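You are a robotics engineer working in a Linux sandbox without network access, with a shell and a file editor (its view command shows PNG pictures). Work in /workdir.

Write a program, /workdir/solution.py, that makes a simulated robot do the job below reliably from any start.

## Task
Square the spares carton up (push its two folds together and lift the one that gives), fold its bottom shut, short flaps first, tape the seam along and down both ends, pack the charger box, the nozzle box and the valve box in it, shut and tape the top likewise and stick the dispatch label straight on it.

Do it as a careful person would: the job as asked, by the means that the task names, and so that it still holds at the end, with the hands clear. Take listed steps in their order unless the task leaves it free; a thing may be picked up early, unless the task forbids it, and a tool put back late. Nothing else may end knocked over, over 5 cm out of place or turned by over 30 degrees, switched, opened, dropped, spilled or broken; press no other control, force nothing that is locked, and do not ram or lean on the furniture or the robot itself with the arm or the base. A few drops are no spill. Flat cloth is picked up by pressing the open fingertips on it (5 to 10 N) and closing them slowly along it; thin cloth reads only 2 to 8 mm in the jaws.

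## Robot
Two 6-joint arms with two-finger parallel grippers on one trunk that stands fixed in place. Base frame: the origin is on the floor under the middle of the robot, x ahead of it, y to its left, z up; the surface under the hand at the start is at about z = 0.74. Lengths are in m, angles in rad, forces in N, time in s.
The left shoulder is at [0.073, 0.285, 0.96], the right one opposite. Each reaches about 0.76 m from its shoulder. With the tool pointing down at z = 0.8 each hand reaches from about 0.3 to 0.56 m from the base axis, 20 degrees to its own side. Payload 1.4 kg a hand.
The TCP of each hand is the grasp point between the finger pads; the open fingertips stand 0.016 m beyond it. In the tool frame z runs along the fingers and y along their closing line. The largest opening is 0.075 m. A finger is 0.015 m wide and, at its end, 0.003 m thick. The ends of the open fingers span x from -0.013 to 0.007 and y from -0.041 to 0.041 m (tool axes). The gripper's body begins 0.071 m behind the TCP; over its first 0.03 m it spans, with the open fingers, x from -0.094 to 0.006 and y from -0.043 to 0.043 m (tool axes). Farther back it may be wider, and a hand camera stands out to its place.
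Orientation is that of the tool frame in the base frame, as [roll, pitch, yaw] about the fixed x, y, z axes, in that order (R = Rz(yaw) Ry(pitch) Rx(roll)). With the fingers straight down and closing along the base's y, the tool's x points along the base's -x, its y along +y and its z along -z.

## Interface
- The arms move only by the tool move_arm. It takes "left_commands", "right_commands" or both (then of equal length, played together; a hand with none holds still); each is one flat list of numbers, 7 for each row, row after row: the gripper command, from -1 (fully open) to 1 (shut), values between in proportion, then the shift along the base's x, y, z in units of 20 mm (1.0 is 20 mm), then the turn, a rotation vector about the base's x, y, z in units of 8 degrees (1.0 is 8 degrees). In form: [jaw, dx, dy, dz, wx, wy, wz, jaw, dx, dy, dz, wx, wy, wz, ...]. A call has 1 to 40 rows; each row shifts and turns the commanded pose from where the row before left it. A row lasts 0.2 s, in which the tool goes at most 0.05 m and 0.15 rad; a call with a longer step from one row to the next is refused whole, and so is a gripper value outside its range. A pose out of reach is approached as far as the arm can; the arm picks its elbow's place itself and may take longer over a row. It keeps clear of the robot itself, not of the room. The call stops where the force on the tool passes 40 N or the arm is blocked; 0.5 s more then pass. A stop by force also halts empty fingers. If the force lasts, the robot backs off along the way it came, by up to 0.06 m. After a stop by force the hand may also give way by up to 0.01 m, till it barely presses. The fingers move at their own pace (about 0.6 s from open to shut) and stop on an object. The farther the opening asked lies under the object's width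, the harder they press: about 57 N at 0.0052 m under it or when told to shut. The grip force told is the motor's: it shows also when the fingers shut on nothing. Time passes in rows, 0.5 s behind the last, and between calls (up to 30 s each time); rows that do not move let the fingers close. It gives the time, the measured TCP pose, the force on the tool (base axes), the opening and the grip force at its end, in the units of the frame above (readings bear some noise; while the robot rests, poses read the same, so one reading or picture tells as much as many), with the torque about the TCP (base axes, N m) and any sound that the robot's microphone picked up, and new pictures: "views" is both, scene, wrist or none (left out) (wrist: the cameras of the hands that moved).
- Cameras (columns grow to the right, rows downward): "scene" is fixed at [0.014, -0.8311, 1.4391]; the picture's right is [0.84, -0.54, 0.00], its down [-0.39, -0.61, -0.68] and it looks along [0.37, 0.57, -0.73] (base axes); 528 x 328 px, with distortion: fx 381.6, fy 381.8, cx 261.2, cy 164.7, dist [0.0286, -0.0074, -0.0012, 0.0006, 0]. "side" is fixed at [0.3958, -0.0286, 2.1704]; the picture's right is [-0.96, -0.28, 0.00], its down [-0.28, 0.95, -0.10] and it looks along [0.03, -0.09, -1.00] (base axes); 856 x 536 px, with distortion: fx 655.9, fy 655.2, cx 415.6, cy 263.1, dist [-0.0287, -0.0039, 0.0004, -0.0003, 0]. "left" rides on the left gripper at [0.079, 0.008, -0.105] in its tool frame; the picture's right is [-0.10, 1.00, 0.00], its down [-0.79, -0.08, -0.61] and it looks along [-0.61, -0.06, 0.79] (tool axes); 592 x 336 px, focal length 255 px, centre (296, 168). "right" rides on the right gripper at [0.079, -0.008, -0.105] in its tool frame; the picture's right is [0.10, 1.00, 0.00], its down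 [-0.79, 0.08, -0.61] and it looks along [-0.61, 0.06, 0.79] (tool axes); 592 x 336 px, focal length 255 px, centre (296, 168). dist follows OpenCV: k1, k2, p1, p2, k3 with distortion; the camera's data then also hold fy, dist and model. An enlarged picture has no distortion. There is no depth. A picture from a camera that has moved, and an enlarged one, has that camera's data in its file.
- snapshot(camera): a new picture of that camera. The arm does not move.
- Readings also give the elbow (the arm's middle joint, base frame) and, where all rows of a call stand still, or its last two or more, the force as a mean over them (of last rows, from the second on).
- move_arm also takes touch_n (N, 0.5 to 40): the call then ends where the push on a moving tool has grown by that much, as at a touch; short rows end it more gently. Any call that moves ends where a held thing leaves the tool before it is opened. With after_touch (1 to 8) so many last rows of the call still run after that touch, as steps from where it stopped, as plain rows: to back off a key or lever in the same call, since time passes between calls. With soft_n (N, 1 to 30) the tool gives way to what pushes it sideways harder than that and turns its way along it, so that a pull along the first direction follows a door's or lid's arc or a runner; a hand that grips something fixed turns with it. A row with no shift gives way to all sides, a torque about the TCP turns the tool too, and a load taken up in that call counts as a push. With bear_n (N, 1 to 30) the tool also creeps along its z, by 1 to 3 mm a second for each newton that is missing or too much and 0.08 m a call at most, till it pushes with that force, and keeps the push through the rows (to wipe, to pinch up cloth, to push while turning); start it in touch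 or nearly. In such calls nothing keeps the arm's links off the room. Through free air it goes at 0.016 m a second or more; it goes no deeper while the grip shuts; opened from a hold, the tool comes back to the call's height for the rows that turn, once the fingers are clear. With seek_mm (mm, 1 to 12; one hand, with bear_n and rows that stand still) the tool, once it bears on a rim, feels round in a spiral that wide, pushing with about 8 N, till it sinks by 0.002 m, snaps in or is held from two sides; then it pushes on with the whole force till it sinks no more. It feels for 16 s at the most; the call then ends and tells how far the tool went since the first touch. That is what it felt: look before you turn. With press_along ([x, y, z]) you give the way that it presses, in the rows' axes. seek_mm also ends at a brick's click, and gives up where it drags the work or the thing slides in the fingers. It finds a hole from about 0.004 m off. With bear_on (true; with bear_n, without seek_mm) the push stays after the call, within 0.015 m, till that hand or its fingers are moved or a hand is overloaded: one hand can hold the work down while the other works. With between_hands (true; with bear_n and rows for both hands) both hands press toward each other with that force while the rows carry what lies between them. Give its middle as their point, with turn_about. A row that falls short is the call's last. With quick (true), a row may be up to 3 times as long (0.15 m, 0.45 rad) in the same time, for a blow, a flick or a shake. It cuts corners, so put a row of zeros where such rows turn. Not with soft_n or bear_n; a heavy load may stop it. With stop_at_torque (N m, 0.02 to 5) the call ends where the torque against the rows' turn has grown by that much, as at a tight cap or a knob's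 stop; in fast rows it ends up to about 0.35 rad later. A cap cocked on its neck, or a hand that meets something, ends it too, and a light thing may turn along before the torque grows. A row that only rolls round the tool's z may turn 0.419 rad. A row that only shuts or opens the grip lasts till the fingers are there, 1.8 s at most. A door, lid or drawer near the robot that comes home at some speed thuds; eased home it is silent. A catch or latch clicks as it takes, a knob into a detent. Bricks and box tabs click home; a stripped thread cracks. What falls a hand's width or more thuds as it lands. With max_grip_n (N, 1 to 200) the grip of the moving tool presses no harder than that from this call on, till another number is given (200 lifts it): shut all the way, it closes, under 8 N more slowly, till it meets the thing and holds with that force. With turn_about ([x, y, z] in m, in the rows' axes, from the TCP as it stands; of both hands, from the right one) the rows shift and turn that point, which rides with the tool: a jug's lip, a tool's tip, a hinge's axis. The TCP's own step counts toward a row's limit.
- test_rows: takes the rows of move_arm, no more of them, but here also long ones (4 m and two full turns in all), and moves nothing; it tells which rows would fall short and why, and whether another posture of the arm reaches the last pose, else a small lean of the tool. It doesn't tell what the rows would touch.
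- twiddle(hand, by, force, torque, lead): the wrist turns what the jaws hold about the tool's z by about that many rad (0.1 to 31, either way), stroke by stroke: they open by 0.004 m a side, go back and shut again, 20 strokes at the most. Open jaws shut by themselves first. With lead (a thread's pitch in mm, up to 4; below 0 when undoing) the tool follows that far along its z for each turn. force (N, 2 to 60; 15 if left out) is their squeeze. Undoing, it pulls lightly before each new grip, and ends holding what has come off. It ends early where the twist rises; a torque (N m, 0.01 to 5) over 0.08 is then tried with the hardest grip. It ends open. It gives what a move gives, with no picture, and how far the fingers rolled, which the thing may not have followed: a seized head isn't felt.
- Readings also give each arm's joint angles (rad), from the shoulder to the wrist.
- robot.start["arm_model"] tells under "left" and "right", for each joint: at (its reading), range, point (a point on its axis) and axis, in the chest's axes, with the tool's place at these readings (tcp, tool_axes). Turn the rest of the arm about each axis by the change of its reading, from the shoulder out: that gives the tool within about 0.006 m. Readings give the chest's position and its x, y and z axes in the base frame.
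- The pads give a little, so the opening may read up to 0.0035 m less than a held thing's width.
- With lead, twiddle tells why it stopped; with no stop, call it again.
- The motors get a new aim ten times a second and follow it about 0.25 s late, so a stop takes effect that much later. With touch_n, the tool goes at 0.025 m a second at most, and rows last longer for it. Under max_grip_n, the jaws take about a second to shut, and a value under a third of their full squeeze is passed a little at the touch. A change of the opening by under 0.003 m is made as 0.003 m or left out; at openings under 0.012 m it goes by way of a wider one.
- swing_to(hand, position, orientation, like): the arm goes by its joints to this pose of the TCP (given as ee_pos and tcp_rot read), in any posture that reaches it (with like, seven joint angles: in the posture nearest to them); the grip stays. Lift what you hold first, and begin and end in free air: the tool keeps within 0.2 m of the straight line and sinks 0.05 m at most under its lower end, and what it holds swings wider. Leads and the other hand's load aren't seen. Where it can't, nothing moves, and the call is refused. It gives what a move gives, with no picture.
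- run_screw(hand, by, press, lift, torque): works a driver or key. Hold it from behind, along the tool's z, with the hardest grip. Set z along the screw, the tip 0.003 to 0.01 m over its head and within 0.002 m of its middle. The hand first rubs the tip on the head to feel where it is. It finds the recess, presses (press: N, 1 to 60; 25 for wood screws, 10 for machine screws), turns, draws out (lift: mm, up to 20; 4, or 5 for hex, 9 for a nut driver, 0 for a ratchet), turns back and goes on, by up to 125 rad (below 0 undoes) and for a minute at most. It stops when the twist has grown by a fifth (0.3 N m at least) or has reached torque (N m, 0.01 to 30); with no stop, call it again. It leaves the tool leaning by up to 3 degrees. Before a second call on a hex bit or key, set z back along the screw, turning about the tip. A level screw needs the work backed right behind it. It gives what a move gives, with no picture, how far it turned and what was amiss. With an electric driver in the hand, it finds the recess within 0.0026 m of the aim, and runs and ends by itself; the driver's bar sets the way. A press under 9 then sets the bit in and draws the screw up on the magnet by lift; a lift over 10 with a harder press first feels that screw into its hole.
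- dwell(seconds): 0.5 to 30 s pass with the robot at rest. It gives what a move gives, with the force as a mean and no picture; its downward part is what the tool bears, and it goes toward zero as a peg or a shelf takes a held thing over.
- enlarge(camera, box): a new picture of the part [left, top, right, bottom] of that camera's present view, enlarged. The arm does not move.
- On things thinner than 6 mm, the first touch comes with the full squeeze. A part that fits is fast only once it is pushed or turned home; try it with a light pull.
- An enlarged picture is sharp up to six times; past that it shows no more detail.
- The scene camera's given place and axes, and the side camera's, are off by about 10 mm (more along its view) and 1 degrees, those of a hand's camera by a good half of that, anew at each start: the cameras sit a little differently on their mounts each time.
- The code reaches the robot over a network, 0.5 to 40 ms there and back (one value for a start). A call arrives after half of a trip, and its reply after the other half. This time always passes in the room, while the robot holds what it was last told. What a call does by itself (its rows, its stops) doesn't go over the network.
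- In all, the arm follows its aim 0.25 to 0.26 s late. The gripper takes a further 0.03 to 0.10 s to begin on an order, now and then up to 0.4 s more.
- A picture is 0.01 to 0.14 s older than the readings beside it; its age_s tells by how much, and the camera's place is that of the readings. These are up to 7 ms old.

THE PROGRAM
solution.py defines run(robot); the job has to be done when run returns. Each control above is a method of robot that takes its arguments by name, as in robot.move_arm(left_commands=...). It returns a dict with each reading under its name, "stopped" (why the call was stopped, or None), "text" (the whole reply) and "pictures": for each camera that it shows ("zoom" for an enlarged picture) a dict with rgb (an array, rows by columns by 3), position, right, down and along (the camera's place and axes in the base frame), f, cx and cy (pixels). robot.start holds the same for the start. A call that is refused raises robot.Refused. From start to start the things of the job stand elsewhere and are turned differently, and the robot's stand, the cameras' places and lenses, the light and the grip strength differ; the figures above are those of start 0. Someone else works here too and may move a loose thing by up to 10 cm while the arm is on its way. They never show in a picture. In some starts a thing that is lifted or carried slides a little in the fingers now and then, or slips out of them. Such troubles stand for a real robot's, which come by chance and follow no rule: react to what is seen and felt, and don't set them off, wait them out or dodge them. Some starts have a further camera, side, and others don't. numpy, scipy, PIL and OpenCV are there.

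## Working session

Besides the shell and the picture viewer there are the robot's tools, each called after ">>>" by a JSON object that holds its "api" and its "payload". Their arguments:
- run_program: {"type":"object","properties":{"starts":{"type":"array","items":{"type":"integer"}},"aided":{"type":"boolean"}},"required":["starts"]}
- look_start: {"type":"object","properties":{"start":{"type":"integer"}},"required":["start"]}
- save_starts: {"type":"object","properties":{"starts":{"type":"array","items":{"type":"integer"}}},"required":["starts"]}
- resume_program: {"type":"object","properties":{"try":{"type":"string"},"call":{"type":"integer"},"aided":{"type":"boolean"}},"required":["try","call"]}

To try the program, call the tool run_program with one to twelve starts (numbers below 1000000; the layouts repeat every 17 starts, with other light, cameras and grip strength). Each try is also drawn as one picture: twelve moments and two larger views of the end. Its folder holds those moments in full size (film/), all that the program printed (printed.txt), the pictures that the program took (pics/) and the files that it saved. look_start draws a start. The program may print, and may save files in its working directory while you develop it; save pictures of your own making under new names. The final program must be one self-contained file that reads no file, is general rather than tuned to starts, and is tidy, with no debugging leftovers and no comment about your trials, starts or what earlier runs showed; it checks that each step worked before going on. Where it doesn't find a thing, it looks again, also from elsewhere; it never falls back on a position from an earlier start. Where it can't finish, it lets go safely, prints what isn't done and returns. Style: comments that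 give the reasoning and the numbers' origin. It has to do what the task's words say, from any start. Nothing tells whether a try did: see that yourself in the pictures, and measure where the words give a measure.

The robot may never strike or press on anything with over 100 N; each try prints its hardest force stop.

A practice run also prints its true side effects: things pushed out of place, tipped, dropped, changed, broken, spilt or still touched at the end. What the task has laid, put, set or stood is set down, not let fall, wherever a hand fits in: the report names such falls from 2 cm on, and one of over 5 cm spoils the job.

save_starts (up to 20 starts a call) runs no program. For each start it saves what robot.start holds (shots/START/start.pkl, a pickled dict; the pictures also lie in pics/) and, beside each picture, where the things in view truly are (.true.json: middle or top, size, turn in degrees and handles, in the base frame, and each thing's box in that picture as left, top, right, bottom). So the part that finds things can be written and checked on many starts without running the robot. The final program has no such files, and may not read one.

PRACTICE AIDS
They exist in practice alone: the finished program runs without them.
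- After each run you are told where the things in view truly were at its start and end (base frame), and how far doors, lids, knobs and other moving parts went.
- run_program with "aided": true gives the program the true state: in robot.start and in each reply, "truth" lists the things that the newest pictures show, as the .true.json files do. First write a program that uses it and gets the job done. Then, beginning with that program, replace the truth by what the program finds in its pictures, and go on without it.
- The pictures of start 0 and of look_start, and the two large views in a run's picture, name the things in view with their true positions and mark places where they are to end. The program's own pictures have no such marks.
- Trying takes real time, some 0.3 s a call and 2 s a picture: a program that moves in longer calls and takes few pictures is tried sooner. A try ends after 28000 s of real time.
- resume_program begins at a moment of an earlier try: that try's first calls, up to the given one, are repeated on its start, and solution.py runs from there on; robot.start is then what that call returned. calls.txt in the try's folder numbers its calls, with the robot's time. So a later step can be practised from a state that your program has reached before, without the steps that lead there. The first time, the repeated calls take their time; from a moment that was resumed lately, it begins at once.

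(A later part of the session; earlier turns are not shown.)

>>> {"api": "run_program", "payload": {"starts": [0,2,3,6,7,8], "aided": true}}

```text
start 0: the program ran to its end; ended at 1694 s after 1230 calls; force stops 0; side effects: none; picture: runs/084_start0/film.png
truly, at the start (base frame, m): spares carton middle [0.322, -0.272, 0.742], turned -80.0 degrees; charger box middle [0.295, -0.054, 0.76], turned 86.0 degrees; spares carton inside top [0.278, -0.28, 0.828], turned -80.0 degrees; nozzle box middle [0.295, 0.219, 0.756], turned 100.0 degrees; valve box middle [0.3, 0.092, 0.758], turned -172.0 degrees; dispatch label middle [0.508, 0.052, 0.815], turned -117.0 degrees; spares carton left wall middle [0.316, -0.238, 0.749], turned to 2.0 degrees (shut 90.0, open 0.0); spares carton left bottom flap middle [0.227, -0.253, 0.749], turned to 0.0 degrees (shut 90.0, open 0.0); spares carton front bottom flap middle [0.23, -0.289, 0.742], turned to 0.0 degrees (shut 90.0, open 0.0); spares carton left top flap middle [0.405, -0.222, 0.749], turned to 0.0 degrees (shut 90.0, open 0.0); spares carton front top flap middle [0.415, -0.256, 0.742], turned to 0.0 degrees (shut 90.0, open 0.0); spares carton back wall middle [0.351, -0.44, 0.752], turned to 178.0 degrees (shut 90.0, open 0.0); spares carton back bottom flap middle [0.259, -0.456, 0.752], turned to 0.0 degrees (shut 90.0, open 0.0); spares carton back top flap middle [0.444, -0.424, 0.752], turned to 0.0 degrees (shut 90.0, open 0.0); spares carton right wall middle [0.357, -0.475, 0.745], turned to 2.0 degrees (shut 90.0, open 0.0); spares carton right bottom flap middle [0.269, -0.49, 0.745], turned to -0.0 degrees (shut 90.0, open 0.0)
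truly, at the end (base frame, m): spares carton middle [0.348, -0.245, 0.792], turned -27.0 degrees; charger box middle [0.335, -0.38, 0.767], turned 161.0 degrees; spares carton inside top [0.308, -0.322, 0.748], turned -27.0 degrees; nozzle box middle [0.38, -0.317, 0.763], turned -27.0 degrees; valve box middle [0.345, -0.374, 0.805], turned 62.0 degrees; dispatch label middle [0.508, 0.052, 0.815], turned -117.0 degrees; spares carton back top flap middle [0.273, -0.403, 0.886], turned to -0.8 degrees (shut 90.0, open 0.0); spares carton left top flap middle [0.241, -0.286, 0.838], turned to 91.4 degrees (shut 90.0, open 0.0); spares carton front top flap middle [0.345, -0.251, 0.886], turned to 8.3 degrees (shut 90.0, open 0.0); spares carton left wall middle [0.202, -0.268, 0.792], turned to 88.0 degrees (shut 90.0, open 0.0); spares carton back wall middle [0.273, -0.402, 0.792], turned to 92.0 degrees (shut 90.0, open 0.0); spares carton right top flap middle [0.385, -0.364, 0.86], turned to 61.1 degrees (shut 90.0, open 0.0); spares carton back bottom flap middle [0.293, -0.364, 0.742], turned to 90.1 degrees (shut 90.0, open 0.0); spares carton front bottom flap middle [0.328, -0.284, 0.742], turned to 90.1 degrees (shut 90.0, open 0.0); spares carton right wall middle [0.419, -0.38, 0.792], turned to 88.0 degrees (shut 90.0, open 0.0); spares carton right bottom flap middle [0.38, -0.361, 0.746], turned to 89.8 degrees (shut 90.0, open 0.0)
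truly, parts that move: spares carton left wall turns from 90 (shut) to 0 (open) degrees: 2 at the start, 2 to 135 on the way, 88 at the end; spares carton left bottom flap turns from 90 (shut) to 0 (open) degrees: 0 at the start, 0 to 156.3 on the way, 89.8 at the end; spares carton front bottom flap turns from 90 (shut) to 0 (open) degrees: 0 at the start, -5.4 to 90.4 on the way, 90.1 at the end; spares carton left top flap turns from 90 (shut) to 0 (open) degrees: 0 at the start, 0 to 155.1 on the way, 91.4 at the end; spares carton front top flap turns from 90 (shut) to 0 (open) degrees: 0 at the start, -12.4 to 27.1 on the way, 8.3 at the end; spares carton back wall turns from 90 (shut) to 0 (open) degrees: 178 at the start, 45 to 178 on the way, 92 at the end; spares carton back bottom flap turns from 90 (shut) to 0 (open) degrees: 0 at the start, -28.2 to 90.3 on the way, 90.1 at the end; spares carton back top flap turns from 90 (shut) to 0 (open) degrees: 0 at the start, -4.6 to 12.8 on the way, -0.8 at the end
seal: the gun is not where it was
shut: a short flap did not stay down
shut: a move was stopped: stopped in row 19 (left hand): the arm was blocked (hand on the other arm); the commanded pose is now the measured one
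shut: an arm fell short
shut: an arm fell short
shut: an arm fell short

start 2: the program ran to its end; ended at 1441 s after 1070 calls; force stops 0; side effects: none; picture: runs/084_start2/film.png
truly, at the start (base frame, m): spares carton middle [0.395, -0.185, 0.742], turned -90.0 degrees; charger box middle [0.471, 0.163, 0.76], turned 59.0 degrees; spares carton inside top [0.35, -0.185, 0.828], turned -90.0 degrees; nozzle box middle [0.304, 0.056, 0.756], turned 134.0 degrees; valve box middle [0.292, 0.18, 0.758], turned 37.0 degrees; dispatch label middle [0.53, 0.02, 0.815], turned -90.0 degrees; spares carton left wall middle [0.395, -0.15, 0.749], turned to 2.0 degrees (shut 90.0, open 0.0); spares carton front bottom flap middle [0.301, -0.185, 0.742], turned to 0.0 degrees (shut 90.0, open 0.0); spares carton back wall middle [0.395, -0.355, 0.752], turned to 178.0 degrees (shut 90.0, open 0.0); spares carton left bottom flap middle [0.305, -0.15, 0.749], turned to 0.0 degrees (shut 90.0, open 0.0); spares carton back bottom flap middle [0.301, -0.355, 0.752], turned to 0.0 degrees (shut 90.0, open 0.0); spares carton front top flap middle [0.489, -0.185, 0.742], turned to 0.0 degrees (shut 90.0, open 0.0); spares carton left top flap middle [0.485, -0.15, 0.749], turned to 0.0 degrees (shut 90.0, open 0.0); spares carton right wall middle [0.395, -0.39, 0.745], turned to 2.0 degrees (shut 90.0, open 0.0); spares carton back top flap middle [0.489, -0.355, 0.752], turned to 0.0 degrees (shut 90.0, open 0.0); spares carton right bottom flap middle [0.305, -0.39, 0.745], turned to -0.0 degrees (shut 90.0, open 0.0)
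truly, at the end (base frame, m): spares carton middle [0.466, -0.177, 0.792], turned -64.0 degrees; dispatch label middle [0.427, -0.202, 0.845], turned -154.0 degrees; spares carton back top flap middle [0.352, -0.239, 0.843], turned to 90.1 degrees (shut 90.0, open 0.0); spares carton back wall middle [0.313, -0.258, 0.792], turned to 91.6 degrees (shut 90.0, open 0.0); spares carton right top flap middle [0.424, -0.288, 0.839], turned to 89.9 degrees (shut 90.0, open 0.0); spares carton left top flap middle [0.356, -0.146, 0.834], turned to 96.9 degrees (shut 90.0, open 0.0); spares carton front top flap middle [0.428, -0.196, 0.843], turned to 90.2 degrees (shut 90.0, open 0.0); spares carton right wall middle [0.444, -0.327, 0.792], turned to 88.4 degrees (shut 90.0, open 0.0); spares carton left wall middle [0.335, -0.108, 0.792], turned to 88.4 degrees (shut 90.0, open 0.0)
truly, parts that move: spares carton left wall turns from 90 (shut) to 0 (open) degrees: 2 at the start, 2 to 135 on the way, 88.4 at the end; spares carton front bottom flap turns from 90 (shut) to 0 (open) degrees: 0 at the start, -5 to 90.5 on the way, 90 at the end; spares carton back wall turns from 90 (shut) to 0 (open) degrees: 178 at the start, 45 to 178 on the way, 91.6 at the end; spares carton left bottom flap turns from 90 (shut) to 0 (open) degrees: 0 at the start, -0.6 to 164.8 on the way, 94.9 at the end; spares carton back bottom flap turns from 90 (shut) to 0 (open) degrees: 0 at the start, -28.4 to 90.3 on the way, 90 at the end; spares carton front top flap turns from 90 (shut) to 0 (open) degrees: 0 at the start, -14.2 to 90.3 on the way, 90.2 at the end; spares carton left top flap turns from 90 (shut) to 0 (open) degrees: 0 at the start, -0.1 to 163.7 on the way, 96.9 at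 the end; spares carton right wall turns from 90 (shut) to 0 (open) degrees: 2 at the start, 2 to 135 on the way, 88.4 at the end

start 3: the program ran to its end; ended at 1731 s after 1274 calls; force stops 0; side effects: none; picture: runs/084_start3/film.png
truly, at the start (base frame, m): spares carton middle [0.511, -0.172, 0.742], turned -106.0 degrees; charger box middle [0.498, 0.296, 0.76], turned -161.0 degrees; spares carton inside top [0.468, -0.16, 0.828], turned -106.0 degrees; nozzle box middle [0.401, 0.066, 0.756], turned -152.0 degrees; valve box middle [0.604, 0.239, 0.758], turned -175.0 degrees; dispatch label middle [0.574, 0.115, 0.815], turned -123.0 degrees; spares carton front bottom flap middle [0.421, -0.146, 0.742], turned to 0.0 degrees (shut 90.0, open 0.0); spares carton left bottom flap middle [0.435, -0.113, 0.749], turned to 0.0 degrees (shut 90.0, open 0.0); spares carton back bottom flap middle [0.373, -0.309, 0.752], turned to 0.0 degrees (shut 90.0, open 0.0); spares carton right bottom flap middle [0.367, -0.344, 0.745], turned to -0.0 degrees (shut 90.0, open 0.0); spares carton left wall middle [0.521, -0.139, 0.749], turned to 2.0 degrees (shut 90.0, open 0.0); spares carton back wall middle [0.463, -0.335, 0.752], turned to 178.0 degrees (shut 90.0, open 0.0); spares carton left top flap middle [0.607, -0.164, 0.749], turned to 0.0 degrees (shut 90.0, open 0.0); spares carton front top flap middle [0.601, -0.199, 0.742], turned to 0.0 degrees (shut 90.0, open 0.0); spares carton back top flap middle [0.553, -0.362, 0.752], turned to 0.0 degrees (shut 90.0, open 0.0); label feeder middle [0.596, 0.101, 0.777], turned -123.0 degrees
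truly, at the end (base frame, m): spares carton middle [0.493, -0.145, 0.792], turned -62.0 degrees; dispatch label middle [0.455, -0.173, 0.845], turned -153.0 degrees; spares carton back top flap middle [0.381, -0.211, 0.843], turned to 90.0 degrees (shut 90.0, open 0.0); spares carton back wall middle [0.343, -0.231, 0.792], turned to 91.6 degrees (shut 90.0, open 0.0); spares carton right top flap middle [0.454, -0.258, 0.839], turned to 89.9 degrees (shut 90.0, open 0.0); spares carton left top flap middle [0.382, -0.118, 0.838], turned to 91.5 degrees (shut 90.0, open 0.0); spares carton front top flap middle [0.455, -0.165, 0.843], turned to 90.2 degrees (shut 90.0, open 0.0); spares carton right wall middle [0.476, -0.295, 0.792], turned to 88.4 degrees (shut 90.0, open 0.0); spares carton left wall middle [0.36, -0.081, 0.792], turned to 88.4 degrees (shut 90.0, open 0.0)
truly, parts that move: spares carton front bottom flap turns from 90 (shut) to 0 (open) degrees: 0 at the start, -5 to 90.3 on the way, 90 at the end; spares carton left bottom flap turns from 90 (shut) to 0 (open) degrees: 0 at the start, 0 to 149.3 on the way, 89.7 at the end; spares carton back bottom flap turns from 90 (shut) to 0 (open) degrees: 0 at the start, -13.7 to 90.3 on the way, 90 at the end; spares carton right bottom flap turns from 90 (shut) to 0 (open) degrees: -0 at the start, -0 to 149.7 on the way, 89.7 at the end; spares carton left wall turns from 90 (shut) to 0 (open) degrees: 2 at the start, 2 to 135 on the way, 88.4 at the end; spares carton back wall turns from 90 (shut) to 0 (open) degrees: 178 at the start, 45 to 178 on the way, 91.6 at the end; spares carton left top flap turns from 90 (shut) to 0 (open) degrees: 0 at the start, 0 to 155.4 on the way, 91.5 at the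 end; spares carton front top flap turns from 90 (shut) to 0 (open) degrees: 0 at the start, -6.8 to 90.3 on the way, 90.2 at the end
pack_box: a move was stopped: stopped in row 5 (left hand): the held thing left the tool; the commanded pose is now the measured one
pack_box: a move was stopped: stopped in row 4 (left hand): the held thing left the tool; the commanded pose is now the measured one
seal: the roller is off its way

start 6: the program ran to its end; ended at 1850 s after 1268 calls; force stops 0; side effects: none; picture: runs/084_start6/film.png
truly, at the start (base frame, m): spares carton middle [0.507, -0.231, 0.742], turned -94.0 degrees; charger box middle [0.357, 0.078, 0.76], turned 63.0 degrees; spares carton inside top [0.463, -0.228, 0.828], turned -94.0 degrees; nozzle box middle [0.484, -0.009, 0.756], turned 44.0 degrees; valve box middle [0.469, 0.169, 0.758], turned 58.0 degrees; dispatch label middle [0.58, -0.03, 0.815], turned -90.0 degrees; spares carton front bottom flap middle [0.414, -0.225, 0.742], turned to 0.0 degrees (shut 90.0, open 0.0); spares carton left bottom flap middle [0.42, -0.19, 0.749], turned to 0.0 degrees (shut 90.0, open 0.0); spares carton back bottom flap middle [0.403, -0.394, 0.752], turned to 0.0 degrees (shut 90.0, open 0.0); spares carton left wall middle [0.509, -0.196, 0.749], turned to 2.0 degrees (shut 90.0, open 0.0); spares carton back wall middle [0.496, -0.4, 0.752], turned to 178.0 degrees (shut 90.0, open 0.0); spares carton left top flap middle [0.599, -0.201, 0.749], turned to 0.0 degrees (shut 90.0, open 0.0); spares carton front top flap middle [0.601, -0.237, 0.742], turned to 0.0 degrees (shut 90.0, open 0.0); spares carton back top flap middle [0.59, -0.406, 0.752], turned to 0.0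 degrees (shut 90.0, open 0.0); label feeder middle [0.606, -0.03, 0.777], turned -90.0 degrees
truly, at the end (base frame, m): spares carton middle [0.47, -0.186, 0.792], turned -65.0 degrees; dispatch label middle [0.429, -0.207, 0.845], turned -155.0 degrees; spares carton back top flap middle [0.353, -0.245, 0.843], turned to 90.2 degrees (shut 90.0, open 0.0); spares carton back wall middle [0.314, -0.263, 0.792], turned to 91.7 degrees (shut 90.0, open 0.0); spares carton right top flap middle [0.424, -0.296, 0.839], turned to 90.0 degrees (shut 90.0, open 0.0); spares carton left top flap middle [0.36, -0.152, 0.834], turned to 96.8 degrees (shut 90.0, open 0.0); spares carton front top flap middle [0.431, -0.204, 0.843], turned to 90.2 degrees (shut 90.0, open 0.0); spares carton right wall middle [0.443, -0.335, 0.792], turned to 88.3 degrees (shut 90.0, open 0.0); spares carton left wall middle [0.341, -0.114, 0.792], turned to 88.3 degrees (shut 90.0, open 0.0); spares carton left bottom flap middle [0.36, -0.153, 0.745], turned to 89.7 degrees (shut 90.0, open 0.0); spares carton front bottom flap middle [0.431, -0.204, 0.742], turned to 90.0 degrees (shut 90.0, open 0.0)
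truly, parts that move: spares carton front bottom flap turns from 90 (shut) to 0 (open) degrees: 0 at the start, -5 to 90.3 on the way, 90 at the end; spares carton left bottom flap turns from 90 (shut) to 0 (open) degrees: 0 at the start, 0 to 152.5 on the way, 89.7 at the end; spares carton back bottom flap turns from 90 (shut) to 0 (open) degrees: 0 at the start, -15.6 to 90.3 on the way, 90 at the end; spares carton left wall turns from 90 (shut) to 0 (open) degrees: 2 at the start, 2 to 135 on the way, 88.3 at the end; spares carton back wall turns from 90 (shut) to 0 (open) degrees: 178 at the start, 45 to 178 on the way, 91.7 at the end; spares carton left top flap turns from 90 (shut) to 0 (open) degrees: 0 at the start, 0 to 166.3 on the way, 96.8 at the end; spares carton front top flap turns from 90 (shut) to 0 (open) degrees: 0 at the start, -7.9 to 90.3 on the way, 90.2 at the end; spares carton back top flap turns from 90 (shut) to 0 (open) degrees: 0 at the start, -5.7 to 90.3 on the way, 90.2 at the end
square: a move was stopped: stopped in row 12 (left hand): the arm was blocked (hand on something outside); the commanded pose is now the measured one
square: the tube did not stay open
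pack_box: a move was stopped: stopped in row 5 (left hand): the held thing left the tool; the commanded pose is now the measured one
pack_box: the valve box is not where it was
pack_box: a move was stopped: stopped in row 5 (left hand): the held thing left the tool; the commanded pose is now the measured one
put_back: the left hand has lost its hold

start 7: the program ran to its end; ended at 784 s after 502 calls; force stops 0; side effects: none; picture: runs/084_start7/film.png
truly, at the start (base frame, m): spares carton middle [0.356, -0.132, 0.742], turned -76.0 degrees; charger box middle [0.205, 0.171, 0.76], turned -97.0 degrees; spares carton inside top [0.312, -0.143, 0.828], turned -76.0 degrees; nozzle box middle [0.425, 0.226, 0.756], turned -19.0 degrees; valve box middle [0.565, 0.156, 0.758], turned 74.0 degrees; dispatch label middle [0.364, 0.084, 0.815], turned -92.0 degrees; spares carton left bottom flap middle [0.26, -0.12, 0.749], turned to 0.0 degrees (shut 90.0, open 0.0); spares carton left wall middle [0.347, -0.098, 0.749], turned to 2.0 degrees (shut 90.0, open 0.0); spares carton front bottom flap middle [0.265, -0.155, 0.742], turned to 0.0 degrees (shut 90.0, open 0.0); spares carton left top flap middle [0.434, -0.076, 0.749], turned to 0.0 degrees (shut 90.0, open 0.0); spares carton front top flap middle [0.447, -0.109, 0.742], turned to 0.0 degrees (shut 90.0, open 0.0); label feeder middle [0.39, 0.084, 0.777], turned -92.0 degrees; spares carton back bottom flap middle [0.307, -0.32, 0.752], turned to 0.0 degrees (shut 90.0, open 0.0); spares carton back wall middle [0.398, -0.296, 0.752], turned to 178.0 degrees (shut 90.0, open 0.0); spares carton back top flap middle [0.488, -0.273, 0.752], turned to 0.0 degrees (shut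 90.0, open 0.0); carton leaflet middle [0.656, -0.246, 0.873], turned -91.0 degrees
truly, at the end (base frame, m): spares carton middle [0.35, -0.236, 0.876], turned -53.0 degrees; charger box middle [0.205, 0.171, 0.76], turned -97.0 degrees; spares carton inside top [0.418, -0.183, 0.921], turned -53.0 degrees; nozzle box middle [0.425, 0.226, 0.756], turned -19.0 degrees; valve box middle [0.565, 0.156, 0.758], turned 74.0 degrees; dispatch label middle [0.364, 0.084, 0.815], turned -92.0 degrees; spares carton front bottom flap middle [0.354, -0.232, 0.97], turned to 7.3 degrees (shut 90.0, open 0.0); spares carton back bottom flap middle [0.475, -0.145, 0.966], turned to 26.0 degrees (shut 90.0, open 0.0); spares carton left bottom flap middle [0.371, -0.123, 0.924], turned to 89.6 degrees (shut 90.0, open 0.0); spares carton right bottom flap middle [0.469, -0.247, 0.923], turned to 90.2 degrees (shut 90.0, open 0.0); label feeder middle [0.39, 0.084, 0.777], turned -92.0 degrees; spares carton left wall middle [0.346, -0.088, 0.876], turned to 88.3 degrees (shut 90.0, open 0.0); spares carton right wall middle [0.494, -0.282, 0.876], turned to 88.3 degrees (shut 90.0, open 0.0)
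truly, parts that move: spares carton left bottom flap turns from 90 (shut) to 0 (open) degrees: 0 at the start, -1.4 to 152 on the way, 89.6 at the end; spares carton left wall turns from 90 (shut) to 0 (open) degrees: 2 at the start, 2 to 135 on the way, 88.3 at the end; spares carton front bottom flap turns from 90 (shut) to 0 (open) degrees: 0 at the start, -4.9 to 23 on the way, 7.3 at the end; spares carton left top flap turns from 90 (shut) to 0 (open) degrees: 0 at the start, 0 to 0 on the way, 0 at the end; spares carton front top flap turns from 90 (shut) to 0 (open) degrees: 0 at the start, -0.7 to 4.6 on the way, -0.4 at the end; spares carton back bottom flap turns from 90 (shut) to 0 (open) degrees: 0 at the start, -27.8 to 37.8 on the way, 26 at the end; spares carton back wall turns from 90 (shut) to 0 (open) degrees: 178 at the start, 45 to 178 on the way, 91.7 at the end; spares carton back top flap turns from 90 (shut) to 0 (open) degrees: 0 at the start, 0 to 9.6 on the way, 2.5 at the end
stand_up: an arm fell short
seal: the left arm cannot reach [ 0.38 -0.12  1.09]
take_stock: the right hand did not arrive
shut: the right hand has no room at the carton
take_stock: the right hand did not arrive
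shut: the right hand has no room at the carton
take_stock: the right hand did not arrive
shut: the right hand has no room at the carton
take_stock: the right hand did not arrive
shut: the right hand has no room at the carton

start 8: the program ran to its end; ended at 646 s after 319 calls; force stops 0; side effects: none; picture: runs/084_start8/film.png
truly, at the start (base frame, m): spares carton middle [0.292, -0.15, 0.742], turned -64.0 degrees; charger box middle [0.525, 0.242, 0.76], turned -161.0 degrees; spares carton inside top [0.252, -0.17, 0.828], turned -64.0 degrees; nozzle box middle [0.248, 0.149, 0.756], turned 68.0 degrees; valve box middle [0.347, 0.23, 0.758], turned 90.0 degrees; dispatch label middle [0.381, 0.084, 0.815], turned -86.0 degrees; label feeder middle [0.407, 0.086, 0.777], turned -86.0 degrees; spares carton front top flap middle [0.377, -0.11, 0.742], turned to 0.0 degrees (shut 90.0, open 0.0); spares carton left wall middle [0.277, -0.119, 0.749], turned to 2.0 degrees (shut 90.0, open 0.0); spares carton left top flap middle [0.358, -0.08, 0.749], turned to 0.0 degrees (shut 90.0, open 0.0); spares carton back wall middle [0.366, -0.303, 0.752], turned to 178.0 degrees (shut 90.0, open 0.0); spares carton back top flap middle [0.45, -0.263, 0.752], turned to 0.0 degrees (shut 90.0, open 0.0); spares carton front bottom flap middle [0.208, -0.191, 0.742], turned to 0.0 degrees (shut 90.0, open 0.0); spares carton left bottom flap middle [0.196, -0.158, 0.749], turned to 0.0 degrees (shut 90.0, open 0.0); spares carton right wall middle [0.381, -0.335, 0.745], turned to 2.0 degrees (shut 90.0, open 0.0); spares carton back bottom flap middle [0.281, -0.344, 0.752], turned to 0.0 degrees (shut 90.0, open 0.0)
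truly, at the end (base frame, m): spares carton middle [0.385, -0.163, 0.742], turned -69.0 degrees; charger box middle [0.525, 0.242, 0.76], turned -161.0 degrees; spares carton inside top [0.343, -0.179, 0.828], turned -69.0 degrees; nozzle box middle [0.248, 0.149, 0.756], turned 68.0 degrees; valve box middle [0.347, 0.23, 0.758], turned 90.0 degrees; dispatch label middle [0.381, 0.084, 0.815], turned -86.0 degrees; spares carton back bottom flap middle [0.357, -0.355, 0.751], turned to 0.4 degrees (shut 90.0, open 0.0); spares carton front bottom flap middle [0.297, -0.196, 0.742], turned to 0.0 degrees (shut 90.0, open 0.0); spares carton left bottom flap middle [0.288, -0.162, 0.748], turned to 0.2 degrees (shut 90.0, open 0.0); spares carton back wall middle [0.444, -0.322, 0.752], turned to 178.0 degrees (shut 90.0, open 0.0); spares carton left wall middle [0.373, -0.13, 0.749], turned to 2.0 degrees (shut 90.0, open 0.0); spares carton right wall middle [0.457, -0.355, 0.745], turned to 2.0 degrees (shut 90.0, open 0.0); label feeder middle [0.407, 0.086, 0.777], turned -86.0 degrees
truly, parts that move: spares carton front top flap turns from 90 (shut) to 0 (open) degrees: 0 at the start, 0 to 0.1 on the way, 0 at the end; spares carton left wall turns from 90 (shut) to 0 (open) degrees: 2 at the start, 2 to 10.5 on the way, 2 at the end; spares carton left top flap turns from 90 (shut) to 0 (open) degrees: 0 at the start, 0 to 0.2 on the way, 0.2 at the end; spares carton back wall turns from 90 (shut) to 0 (open) degrees: 178 at the start, 169.5 to 178 on the way, 178 at the end; spares carton back top flap turns from 90 (shut) to 0 (open) degrees: 0 at the start, 0 to 0.4 on the way, 0.4 at the end; spares carton front bottom flap turns from 90 (shut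) to 0 (open) degrees: 0 at the start, 0 to 0.1 on the way, 0 at the end; spares carton left bottom flap turns from 90 (shut) to 0 (open) degrees: 0 at the start, 0 to 0.2 on the way, 0.2 at the end; spares carton right wall turns from 90 (shut) to 0 (open) degrees: 2 at the start, 2 to 10.5 on the way, 2 at the end
square: a move was stopped: stopped in row 4 (right hand): the arm was blocked; the commanded pose is now the measured one
square: an arm fell short
square: an arm fell short
square: an arm fell short
square: an arm fell short
square: an arm fell short
```

```bash
cd /workdir; dev/V 084 | cut -c1-190 | grep -v "RECOVERED@[0-9]*$"
```

```text
084_start0: survey@81 square@125 stand_up@144 shut@459 shut@575 shut@653
  !664 the gun is not where it was ready_gun:1991, shift_gun:1962, grip_gun:1939, glance:1284
   RECOVERED@689 seal@845 lay_down@867 stand_up@886 charger@947 nozzle@980 valve@1014
  !1135 a short flap did not stay down attempt:2625, shut:1845
  !1156 a move was stopped: stopped in row 19 (left hand): the arm was blocked (hand on the other arm); the commanded pose is now the measured one come_to:1735, travel:1037, trav
  !1177 an arm fell short travel:1037, travel:561, play:409, fell_short:420
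  
  !1181 an arm fell short get_clear:2577, move:452, play:409, fell_short:420
  !1200 an arm fell short travel:1037, travel:561, play:409, fell_short:420
  
  !1204 an arm fell short get_clear:2577, move:452, play:409, fell_short:420
  !1222 an arm fell short travel:1037, travel:561, play:409, fell_short:420
  
  !1226 an arm fell short get_clear:2577, move:452, play:409, fell_short:420
   GAVE UP@1230 cpu 188@1230 1694s
084_start2: survey@68 square@101 stand_up@120 shut@402 seal@545 lay_down@567 stand_up@586 charger@647 nozzle@680 valve@713 shut@866 seal@990 take_labe@1010 stick_lab@1032 tidy_gun@1063 tidy_
084_start3: survey@69 square@121 stand_up@140 shut@376 seal@514 lay_down@536 stand_up@555 charger@617 nozzle@650
  !667 a move was stopped: stopped in row 5 (left hand): the held thing left the tool; the commanded pose is now the measured one pack_box:2324, take_box:2284, move:452, play:40
  !709 a move was stopped: stopped in row 4 (left hand): the held thing left the tool; the commanded pose is now the measured one pack_box:2324, take_box:2284, move:452, play:40
   RECOVERED@745 valve@806 shut@959
  !1040 the roller is off its way attempt:2625, seal:2128, tape:2084, roll:2040
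   RECOVERED@1076 seal@1195 take_labe@1214 stick_lab@1236 tidy_gun@1267 tidy_gun@1273 END [] gun 8,2,2(0.51 160)@1274 cpu 163@1274 1731s
084_start6: survey@69
  !95 a move was stopped: stopped in row 12 (left hand): the arm was blocked (hand on something outside); the commanded pose is now the measured one square:1572, go:1540, move:
  !151 the tube did not stay open attempt:2625, square:1584
   RECOVERED@176 square@229 stand_up@248 shut@484 seal@622 lay_down@644 stand_up@663 charger@696
  !714 a move was stopped: stopped in row 5 (left hand): the held thing left the tool; the commanded pose is now the measured one pack_box:2324, take_box:2284, move:452, play:40
   RECOVERED@739 nozzle@801
  !812 the valve box is not where it was attempt:2625, pack_box:2329, take_box:2274, glance:1284
  !854 a move was stopped: stopped in row 5 (left hand): the held thing left the tool; the commanded pose is now the measured one pack_box:2329, take_box:2284, move:452, play:40
  
  !863 the left hand has lost its hold put_back:2587, put_box:2311, see_box:2288, see_held:1300
   RECOVERED@882 valve@915 shut@1065 seal@1189 take_labe@1208 stick_lab@1230 tidy_gun@1261 tidy_gun@1267 END [] gun 4,4,1(0.62 190)@1268 cpu 197@1268 1850s
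084_start7: survey@68 square@147
  !154 an arm fell short stand_up:1634, move:452, play:409, fell_short:420
   RECOVERED@181 stand_up@201 shut@445
  !457 the left arm cannot reach  0.38 -0.12  1.09 hold_shut:1872, press:1680, move:445, posture:278
  
  !466 the right hand did not arrive see_carton:1386, look:1148, travel:1037, travel:564
  
  !466 the right hand has no room at the carton attempt:2625, shut:1848, fold_longs:1816, come_to:1728
  
  !476 the right hand did not arrive see_carton:1386, look:1148, travel:1037, travel:564
  
  !476 the right hand has no room at the carton attempt:2625, shut:1848, fold_longs:1816, come_to:1728
  
  !486 the right hand did not arrive see_carton:1386, look:1148, travel:1037, travel:564
  
  !486 the right hand has no room at the carton attempt:2625, shut:1848, fold_longs:1816, come_to:1728
  
  !496 the right hand did not arrive see_carton:1386, look:1148, travel:1037, travel:564
  
  !496 the right hand has no room at the carton attempt:2625, shut:1848, fold_longs:1816, come_to:1728
   GAVE UP@502 cpu 109@502 784s
084_start8: survey@69
  !119 a move was stopped: stopped in row 4 (right hand): the arm was blocked; the commanded pose is now the measured one square:1565, go:1540, move:452, play:406
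  
  !123 an arm fell short get_clear:2577, move:452, play:409, fell_short:420
  !160 an arm fell short go:1540, move:452, play:409, fell_short:420
  
  !164 an arm fell short get_clear:2577, move:452, play:409, fell_short:420
  !202 an arm fell short go:1540, move:452, play:409, fell_short:420
  
  !206 an arm fell short get_clear:2577, move:452, play:409, fell_short:420
  !238 an arm fell short square:1555, move:452, play:409, fell_short:420
  
  !242 an arm fell short get_clear:2577, move:452, play:409, fell_short:420
  !274 an arm fell short square:1555, move:452, play:409, fell_short:420
  
  !278 an arm fell short get_clear:2577, move:452, play:409, fell_short:420
  !310 an arm fell short square:1555, move:452, play:409, fell_short:420
  
  !314 an arm fell short get_clear:2577, move:452, play:409, fell_short:420
   GAVE UP@319 cpu 88@319 646s
```

```bash
cd /workdir; dev/G 084_start8 100 165 230 | grep -v "^[0-9]* refresh"; echo; dev/G 084_start7 147 156 230; dev/G 084_start7 402 468 200 | grep -v "^[0-9]*   |"
```

```text
104 see_carton carton x 0.424 y -0.260 yaw -69 shear 2 lying 1 (0.99 436) | sh 2.0 b 0,-0,0,0 t 0,-,0,0 0.393,-0.182,0.742 yaw -70 tilt 0
105 plan [0.06 25 40 10 ] 0.758 | sh 2.0 b 0,-0,0,0 t 0,-,0,0 0.393,-0.182,0.742 yaw -70 tilt 0 
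112 glance carton x 0.424 y -0.260 yaw -69 shear 2 lying 1 (0.83 291) | sh 2.0 b 0,-0,0,0 t 0,-,-,0 0.393,-0.182,0.742 yaw -70 tilt 0
116 (0, 5) 0.417 | sh 2.0 b 0,-0,0,0 t 0,-,-,0 0.393,-0.181,0.742 yaw -70 tilt 0 | l [-4 -5 -1] [2 -4 -4] r [-3 0 -4] [-2 5 1]
118 (15, 12) 0.408 | sh 2.0 b 0,-0,0,0 t 0,-,0,0 0.391,-0.177,0.749 yaw -70 tilt 4 | l [-4 -7 0] [5 -10 -8] r [-5 4 -10] [-4 11 3]
119  ["left (row 3: the arm would meet the robot's body; short by 0.029 m and 0.105 rad)"]
119 trouble: a move was stopped: stopped in row 4 (right hand): the arm was blocked; the commanded pose is now the measured one ['square:1565', 'go:1540', 'move:452', 'play:406']
123  ["left (row 2: the arm would meet the robot's body; short by 0.01 m and 0.0 rad)"]
123 trouble: an arm fell short ['get_clear:2577', 'move:452', 'play:409', 'fell_short:420']
133 see_carton carton x 0.422 y -0.255 yaw -69 shear 2 lying 1 (0.92 565) | sh 2.0 b 0,-0,-0,0 t 0,-,0,- 0.392,-0.177,0.742 yaw -70 tilt 0
144 RECOVERED
145 plan [0.08 25 40 10 ] 0.76 | sh 2.0 b -,-0,-,0 0.392,-0.177,0.742 yaw -70 tilt 0 
153 glance carton x 0.422 y -0.255 yaw -69 shear 2 lying 1 (0.82 283) | sh 2.0 b 0,-0,-0,0 t 0,-,-,0 0.392,-0.177,0.742 yaw -70 tilt 0
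157 (0, 5) 0.42 | sh 2.0 b 0,-0,0,0 t 0,-,-,0 0.390,-0.174,0.742 yaw -70 tilt 0 | l [-1 1 0] [2 -5 -5] r [-2 3 -4] [-2 4 1]
159 (15, 12) 0.408 | sh 2.0 b 0,-0,0,0 t 0,-,-,0 0.387,-0.168,0.748 yaw -70 tilt 3 | l [-1 -1 0] [5 -11 -10] r [-6 8 -13] [-4 10 4]
160  ["left (row 2: the arm would meet the robot's body; short by 0.014 m and 0.052 rad)"]
160 trouble: an arm fell short ['go:1540', 'move:452', 'play:409', 'fell_short:420']
164  ["left (row 3: the arm would meet the robot's body; short by 0.009 m and 0.0 rad)"]
164 trouble: an arm fell short ['get_clear:2577', 'move:452', 'play:409', 'fell_short:420']

147 see_carton carton x 0.417 y -0.341 yaw -87 shear 87 lying 1 (0.85 309) | sh 86 b 0,-0,1.0,0 t 0,-0,-,0 0.405,-0.339,0.742 yaw -87 tilt 0
147 DONE square 0 
148 plan [-0.04 70 38 ] 1.0 [0.4 -0.2 0.877] | sh 86 b 0,-0,1.0,0 t 0,-0,-,0 0.405,-0.339,0.742 yaw -87 tilt 0 
153 glance carton x 0.416 y -0.341 yaw -86 shear 87 lying 1 (0.72 204) | sh 86 b 0,-0,1.0,0 t 0,-0,-,0 0.405,-0.339,0.742 yaw -87 tilt 0
154  ['left (row 1: the arm would meet the other arm; short by 0.008 m and 0.035 rad)']
154 trouble: an arm fell short ['stand_up:1634', 'move:452', 'play:409', 'fell_short:420']
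407 glance carton 86 92 near -1 far -13 x 0.382 y -0.217 yaw -65 shear 88 (0.55 237) | sh 88 b 90,91,-1.2,-12 t 0,-,1.0,1 0.292,-0.253,0.876 yaw -66
445 see_carton carton 86 92 near 50 far 50 x 0.430 y -0.181 yaw -52 shear 88 (0.35 128) | sh 88 b 90,90,7.3,26 t 0,-,-0,2.5 0.350,-0.236,0.876 yaw -53
445 DONE shut 0 
452 refresh gun x 0.343 y -0.643 yaw 27 (0.38 109) | gun 19,6,1(0.38 109)
452 plan hold 0/34 0/29 0.776 
456 glance carton 86 90 near 6 far 50 x 0.432 y -0.180 yaw -52 shear 92 (0.46 108) | sh 88 b 90,90,7.3,26 t 0,-,-0,- 0.350,-0.236,0.876 yaw -53
457 trouble: the left arm cannot reach [0.38 -0.12 1.09] ['hold_shut:1872', 'press:1680', 'move:445', 'posture:278']
466 trouble: the right hand did not arrive ['see_carton:1386', 'look:1148', 'travel:1037', 'travel:564']
466 plan left 8/50 0.777 
466 plan right 95/58 95/50 95/42 95/34 110/25 -1.258 
466 trouble: the right hand has no room at the carton ['attempt:2625', 'shut:1848', 'fold_longs:1816', 'come_to:1728']
468 bent right 3 J4 ['attempt', 'get_clear']
```

```bash
cd /workdir; dev/G 084_start7 396 445 170 ; echo; dev/G 084_start0 460 653 130 | grep -v "^[0-9]*   |" | grep -v "plan\|pinch\|glance"; dev/G 084_start0 1080 1180 190 | grep -v "^[0-9]* refresh"
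```

```text
400 see_carton carton 90 88 near -4 far -12 x 0.385 y -0.217 yaw -67 shear 87 (0.58 215) | sh 88 b 90,91,-1.2,-12 t -,0,1,1 0.292,-0.253,0.876 yaw -66
400 plan left 8/57 8/50 0.643 
400 plan right 125/42 125/49 125/57 0.829 
407 glance carton 86 92 near -1 far -13 x 0.382 y -0.217 yaw -65 shear 88 (0.55 237) | sh 88 b 90,91,-1.2,-12 t 0,-,1.0,1 0.292,-0.253,0.876 yaw -66
411   | sh 88 b 90,91,1.4,-5.0 t 0,-,2.7,0 0.289,-0.254,0.876 yaw -66 | l [4 -2 -7] [-3 2 2] r [4 2 1] [0 -1 2]
413   | sh 88 b 90,91,5.7,-0 t 0,-,1.7,0 0.289,-0.257,0.876 yaw -65 | l [0 -4 -9] [-4 1 2] r [-2 2 -2] [1 0 2]
416   | sh 90 b 90,91,6.9,8.2 t 0,-,2.4,0 0.324,-0.277,0.876 yaw -52 tilt 88 | l [-2 -2 5] [-2 -2 -1] r [6 -1 2] [1 1 1]
420   | sh 92 b 90,91,9,18 t 0,-,4.5,0 0.324,-0.277,0.876 yaw -52 | l [4 5 -6] [-5 -2 -1] r [-4 -3 -4] [3 1 1]
423   | sh 92 b 90,91,16,38 t 0,-,2.3,2.7 0.327,-0.274,0.876 yaw -52 | l [7 5 -16] [-7 0 0] r [-11 -6 -11] [5 3 -1]
427   | sh 88 b 89,90,8.6,26 t 0,-,-1,1.4 0.358,-0.265,0.890 yaw -43 tilt 95 | l [-12 1 -10] [1 -1 -1] r [11 -5 -1] [-2 0 2]
431   | sh 88 b 89,90,8.6,26 t 0,-,-1,1.4 0.360,-0.262,0.894 yaw -43 tilt 96 | l [-2 1 -22] [-2 3 3] r [-1 -1 -5] [-1 -1 3]
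435   | sh 88 b 90,90,8.6,26 t 0,-,-1,2.0 0.363,-0.257,0.899 yaw -44 tilt 98 | l [2 0 -19] [-2 3 3] r [-4 0 -4] [0 -1 1]
439   | sh 90 b 96,90,7.4,26 t 0,-,-1,3.0 0.355,-0.238,0.879 yaw -53 tilt 91 | l [-7 15 -32] [-1 1 0] r [-13 0 -14] [1 -1 0]
445 see_carton carton 86 92 near 50 far 50 x 0.430 y -0.181 yaw -52 shear 88 (0.35 128) | sh 88 b 90,90,7.3,26 t 0,-,-0,2.5 0.350,-0.236,0.876 yaw -53
445 DONE shut 0 

499 see_carton carton 92 92 near 53 far 24 x 0.406 y -0.229 yaw -61 shear 89 (0.57 246) | sh 88 b 92,91,53,23 t 1.2,-,-1,2.0 0.313,-0.
536 see_carton carton 92 92 near 53 far 23 x 0.404 y -0.227 yaw -62 shear 89 (0.61 264) | sh 88 b 92,91,53,24 t 1.2,-,-1.0,2.0 0.312,-
575 see_carton carton 92 92 near 53 far 26 x 0.405 y -0.225 yaw -63 shear 89 (0.56 241) | sh 88 b 92,91,53,24 t 1.2,-,-1,2.2 0.311,-0.
575 DONE shut 0 
617 see_carton carton 92 92 near 53 far 26 x 0.403 y -0.227 yaw -61 shear 88 (0.60 266) | sh 88 b 92,91,53,25 t 1.2,-,-0,2.6 0.311,-0.
653 see_carton carton 92 92 near 53 far 52 x 0.401 y -0.229 yaw -60 shear 88 (0.51 215) | sh 88 b 92,91,53,52 t 1.2,-,2.0,0 0.308,-0.2
653 DONE shut 0 
1080   | sh 88 b 90,90,-,90 t 92,14,-0,-4.0 0.448,-0.225,0.792 yaw -64 | l [1 1 3] [1 -2 -1] r [7 -1 -4] [-2 2 0]
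1082   | sh 88 b 90,90,-,90 t 92,27,-0,-4.0 0.448,-0.225,0.792 yaw -64 | l [1 1 4] [1 -3 -1] r [6 1 -5] [-2 2 0]
1084   | sh 88 b 90,90,-,90 t 92,42,-0,-4.0 0.448,-0.225,0.792 yaw -64 | l [1 1 4] [1 -3 -1] r [0 1 -6] [-1 2 -1]
1086   | sh 88 b -,90,90,90 t 92,54,-0,-4.0 0.448,-0.225,0.792 yaw -64 | l [1 1 3] [1 -2 -1] r [-1 1 -6] [-1 2 -1]
1088   | sh 88 b -,90,90,90 t 92,67,-0,-4.0 0.448,-0.225,0.792 yaw -64 | l [1 1 3] [0 -1 -1] r [-2 0 -6] [0 1 -1]
1090   | sh 88 b -,90,90,90 t 92,77,-0,-4.0 0.448,-0.225,0.792 yaw -64 | l [1 2 3] [0 0 -1] r [-4 -1 -2] [0 1 -3]
1092   | sh 88 b -,90,90,90 t 92,85,-0,-4.0 0.448,-0.225,0.792 yaw -64 | l [1 2 3] [0 0 -1] r [-5 -1 -4] [0 0 -3]
1095 plan left 8/50 0/57 -8/57 -8/64 0.185 | r [-6 -1 -5] [0 0 -3]
1100 glance carton 92 86 near -2 far 2 x 0.389 y -0.264 yaw -64 shear 90 sealed 1 (0.57 180) | sh 88 b 90,90,90,90 t 92,86,-0,-1.2 0.448,-0.225,0.792 yaw -64
1104   | sh 88 b 90,90,90,90 t 92,86,4.3,-1.2 0.448,-0.225,0.792 yaw -64 | l [2 -3 -5] [-2 1 2] r [-5 -1 -6] [0 0 -2]
1106   | sh 88 b 90,90,90,90 t 92,86,6.1,-1.2 0.448,-0.225,0.792 yaw -64 | l [5 0 -5] [-3 0 1] r [-5 -1 -6] [0 0 -2]
1108   | sh 88 b -,90,90,90 t 92,86,13,-1.2 0.448,-0.225,0.792 yaw -64 | l [5 -1 -6] [-4 0 1] r [-5 -1 -6] [0 0 -2]
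1112   | sh 88 b -,90,90,90 t 92,87,13,-1.2 0.438,-0.220,0.792 yaw -60 | l [5 11 -9] [-4 -4 -2] r [-7 0 -7] [1 0 -1]
1116   | sh 88 b -,90,90,90 t 92,87,26,-1.2 0.423,-0.223,0.792 yaw -56 | l [9 10 -22] [-6 -2 -1] r [-7 -1 -8] [1 0 -1]
1118   | sh 88 b -,90,90,90 t 92,88,22,-1.2 0.400,-0.225,0.792 yaw -48 | l [6 10 -19] [-4 -4 -4] r [-8 -1 -8] [1 0 -1]
1120   | sh 88 b -,90,90,90 t 92,88,21,-1.2 0.400,-0.225,0.792 yaw -48 | l [16 15 -15] [-3 -4 -5] r [-7 -1 -8] [1 0 -1]
1122 right off | sh 88 b 90,90,90,90 t 92,64,9,-1.2 0.367,-0.236,0.792 yaw -38 | l [-8 13 -40] [-3 1 0]
1126   | sh 88 b 90,90,90,90 t 92,62,8.6,-1.2 0.367,-0.236,0.792 yaw -38 | l [-4 3 -10] [1 -1 0]
1130   | sh 88 b 90,90,90,90 t 92,62,8.6,-1.2 0.363,-0.237,0.792 yaw -36 | l [-3 26 -31] [0 -3 -2]
1135 see_carton carton 95 66 near -2 far 10 x 0.328 y -0.308 yaw -35 shear 90 sealed 1 (0.61 234) | sh 88 b 90,90,90,- t 92,62,8.6,-1.2 0.363,-0.237,0.792 yaw -36
1135 trouble: a short flap did not stay down ['work:2641', 'attempt:2625', 'shut:1845']
1148 see_carton carton 90 64 near -2 far 10 x 0.329 y -0.306 yaw -36 shear 90 sealed 1 (0.76 365) | sh 88 b 90,-,90,90 t 92,62,8.6,-1.2 0.363,-0.237,0.792 yaw -36
1154 RECOVERED
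1154 plan right -180/7 36/0 0.69 
1155 pinch [-0.06, 60, -1] -3.338 
1156  ['left (row 19: the arm would meet the other arm; short by 0.013 m and 0.0 rad)']
1156 trouble: a move was stopped: stopped in row 19 (left hand): the arm was blocked (hand on the other arm); the commanded pose is now the measured one ['come_to:1735', 'travel:1037', 'travel:56
1169 see_carton carton 90 64 near -2 far 10 x 0.329 y -0.307 yaw -36 shear 90 sealed 1 (0.75 353) | sh 88 b 90,-,90,90 t 92,62,8.6,-1.2 0.363,-0.237,0.792 yaw -36
1175 RECOVERED
1175 plan right -180/7 36/0 0.689 
1176 pinch [-0.06, 60, -1] -3.343 
1177  ['left (row 19: the arm would meet the other arm; short by 0.005 m and 0.0 rad)']
1177 trouble: an arm fell short ['travel:1037', 'travel:561', 'play:409', 'fell_short:420']
1180  ['right(row 5: the arm would meet the other arm; short by 0.01 m and 0.0 rad)']
```

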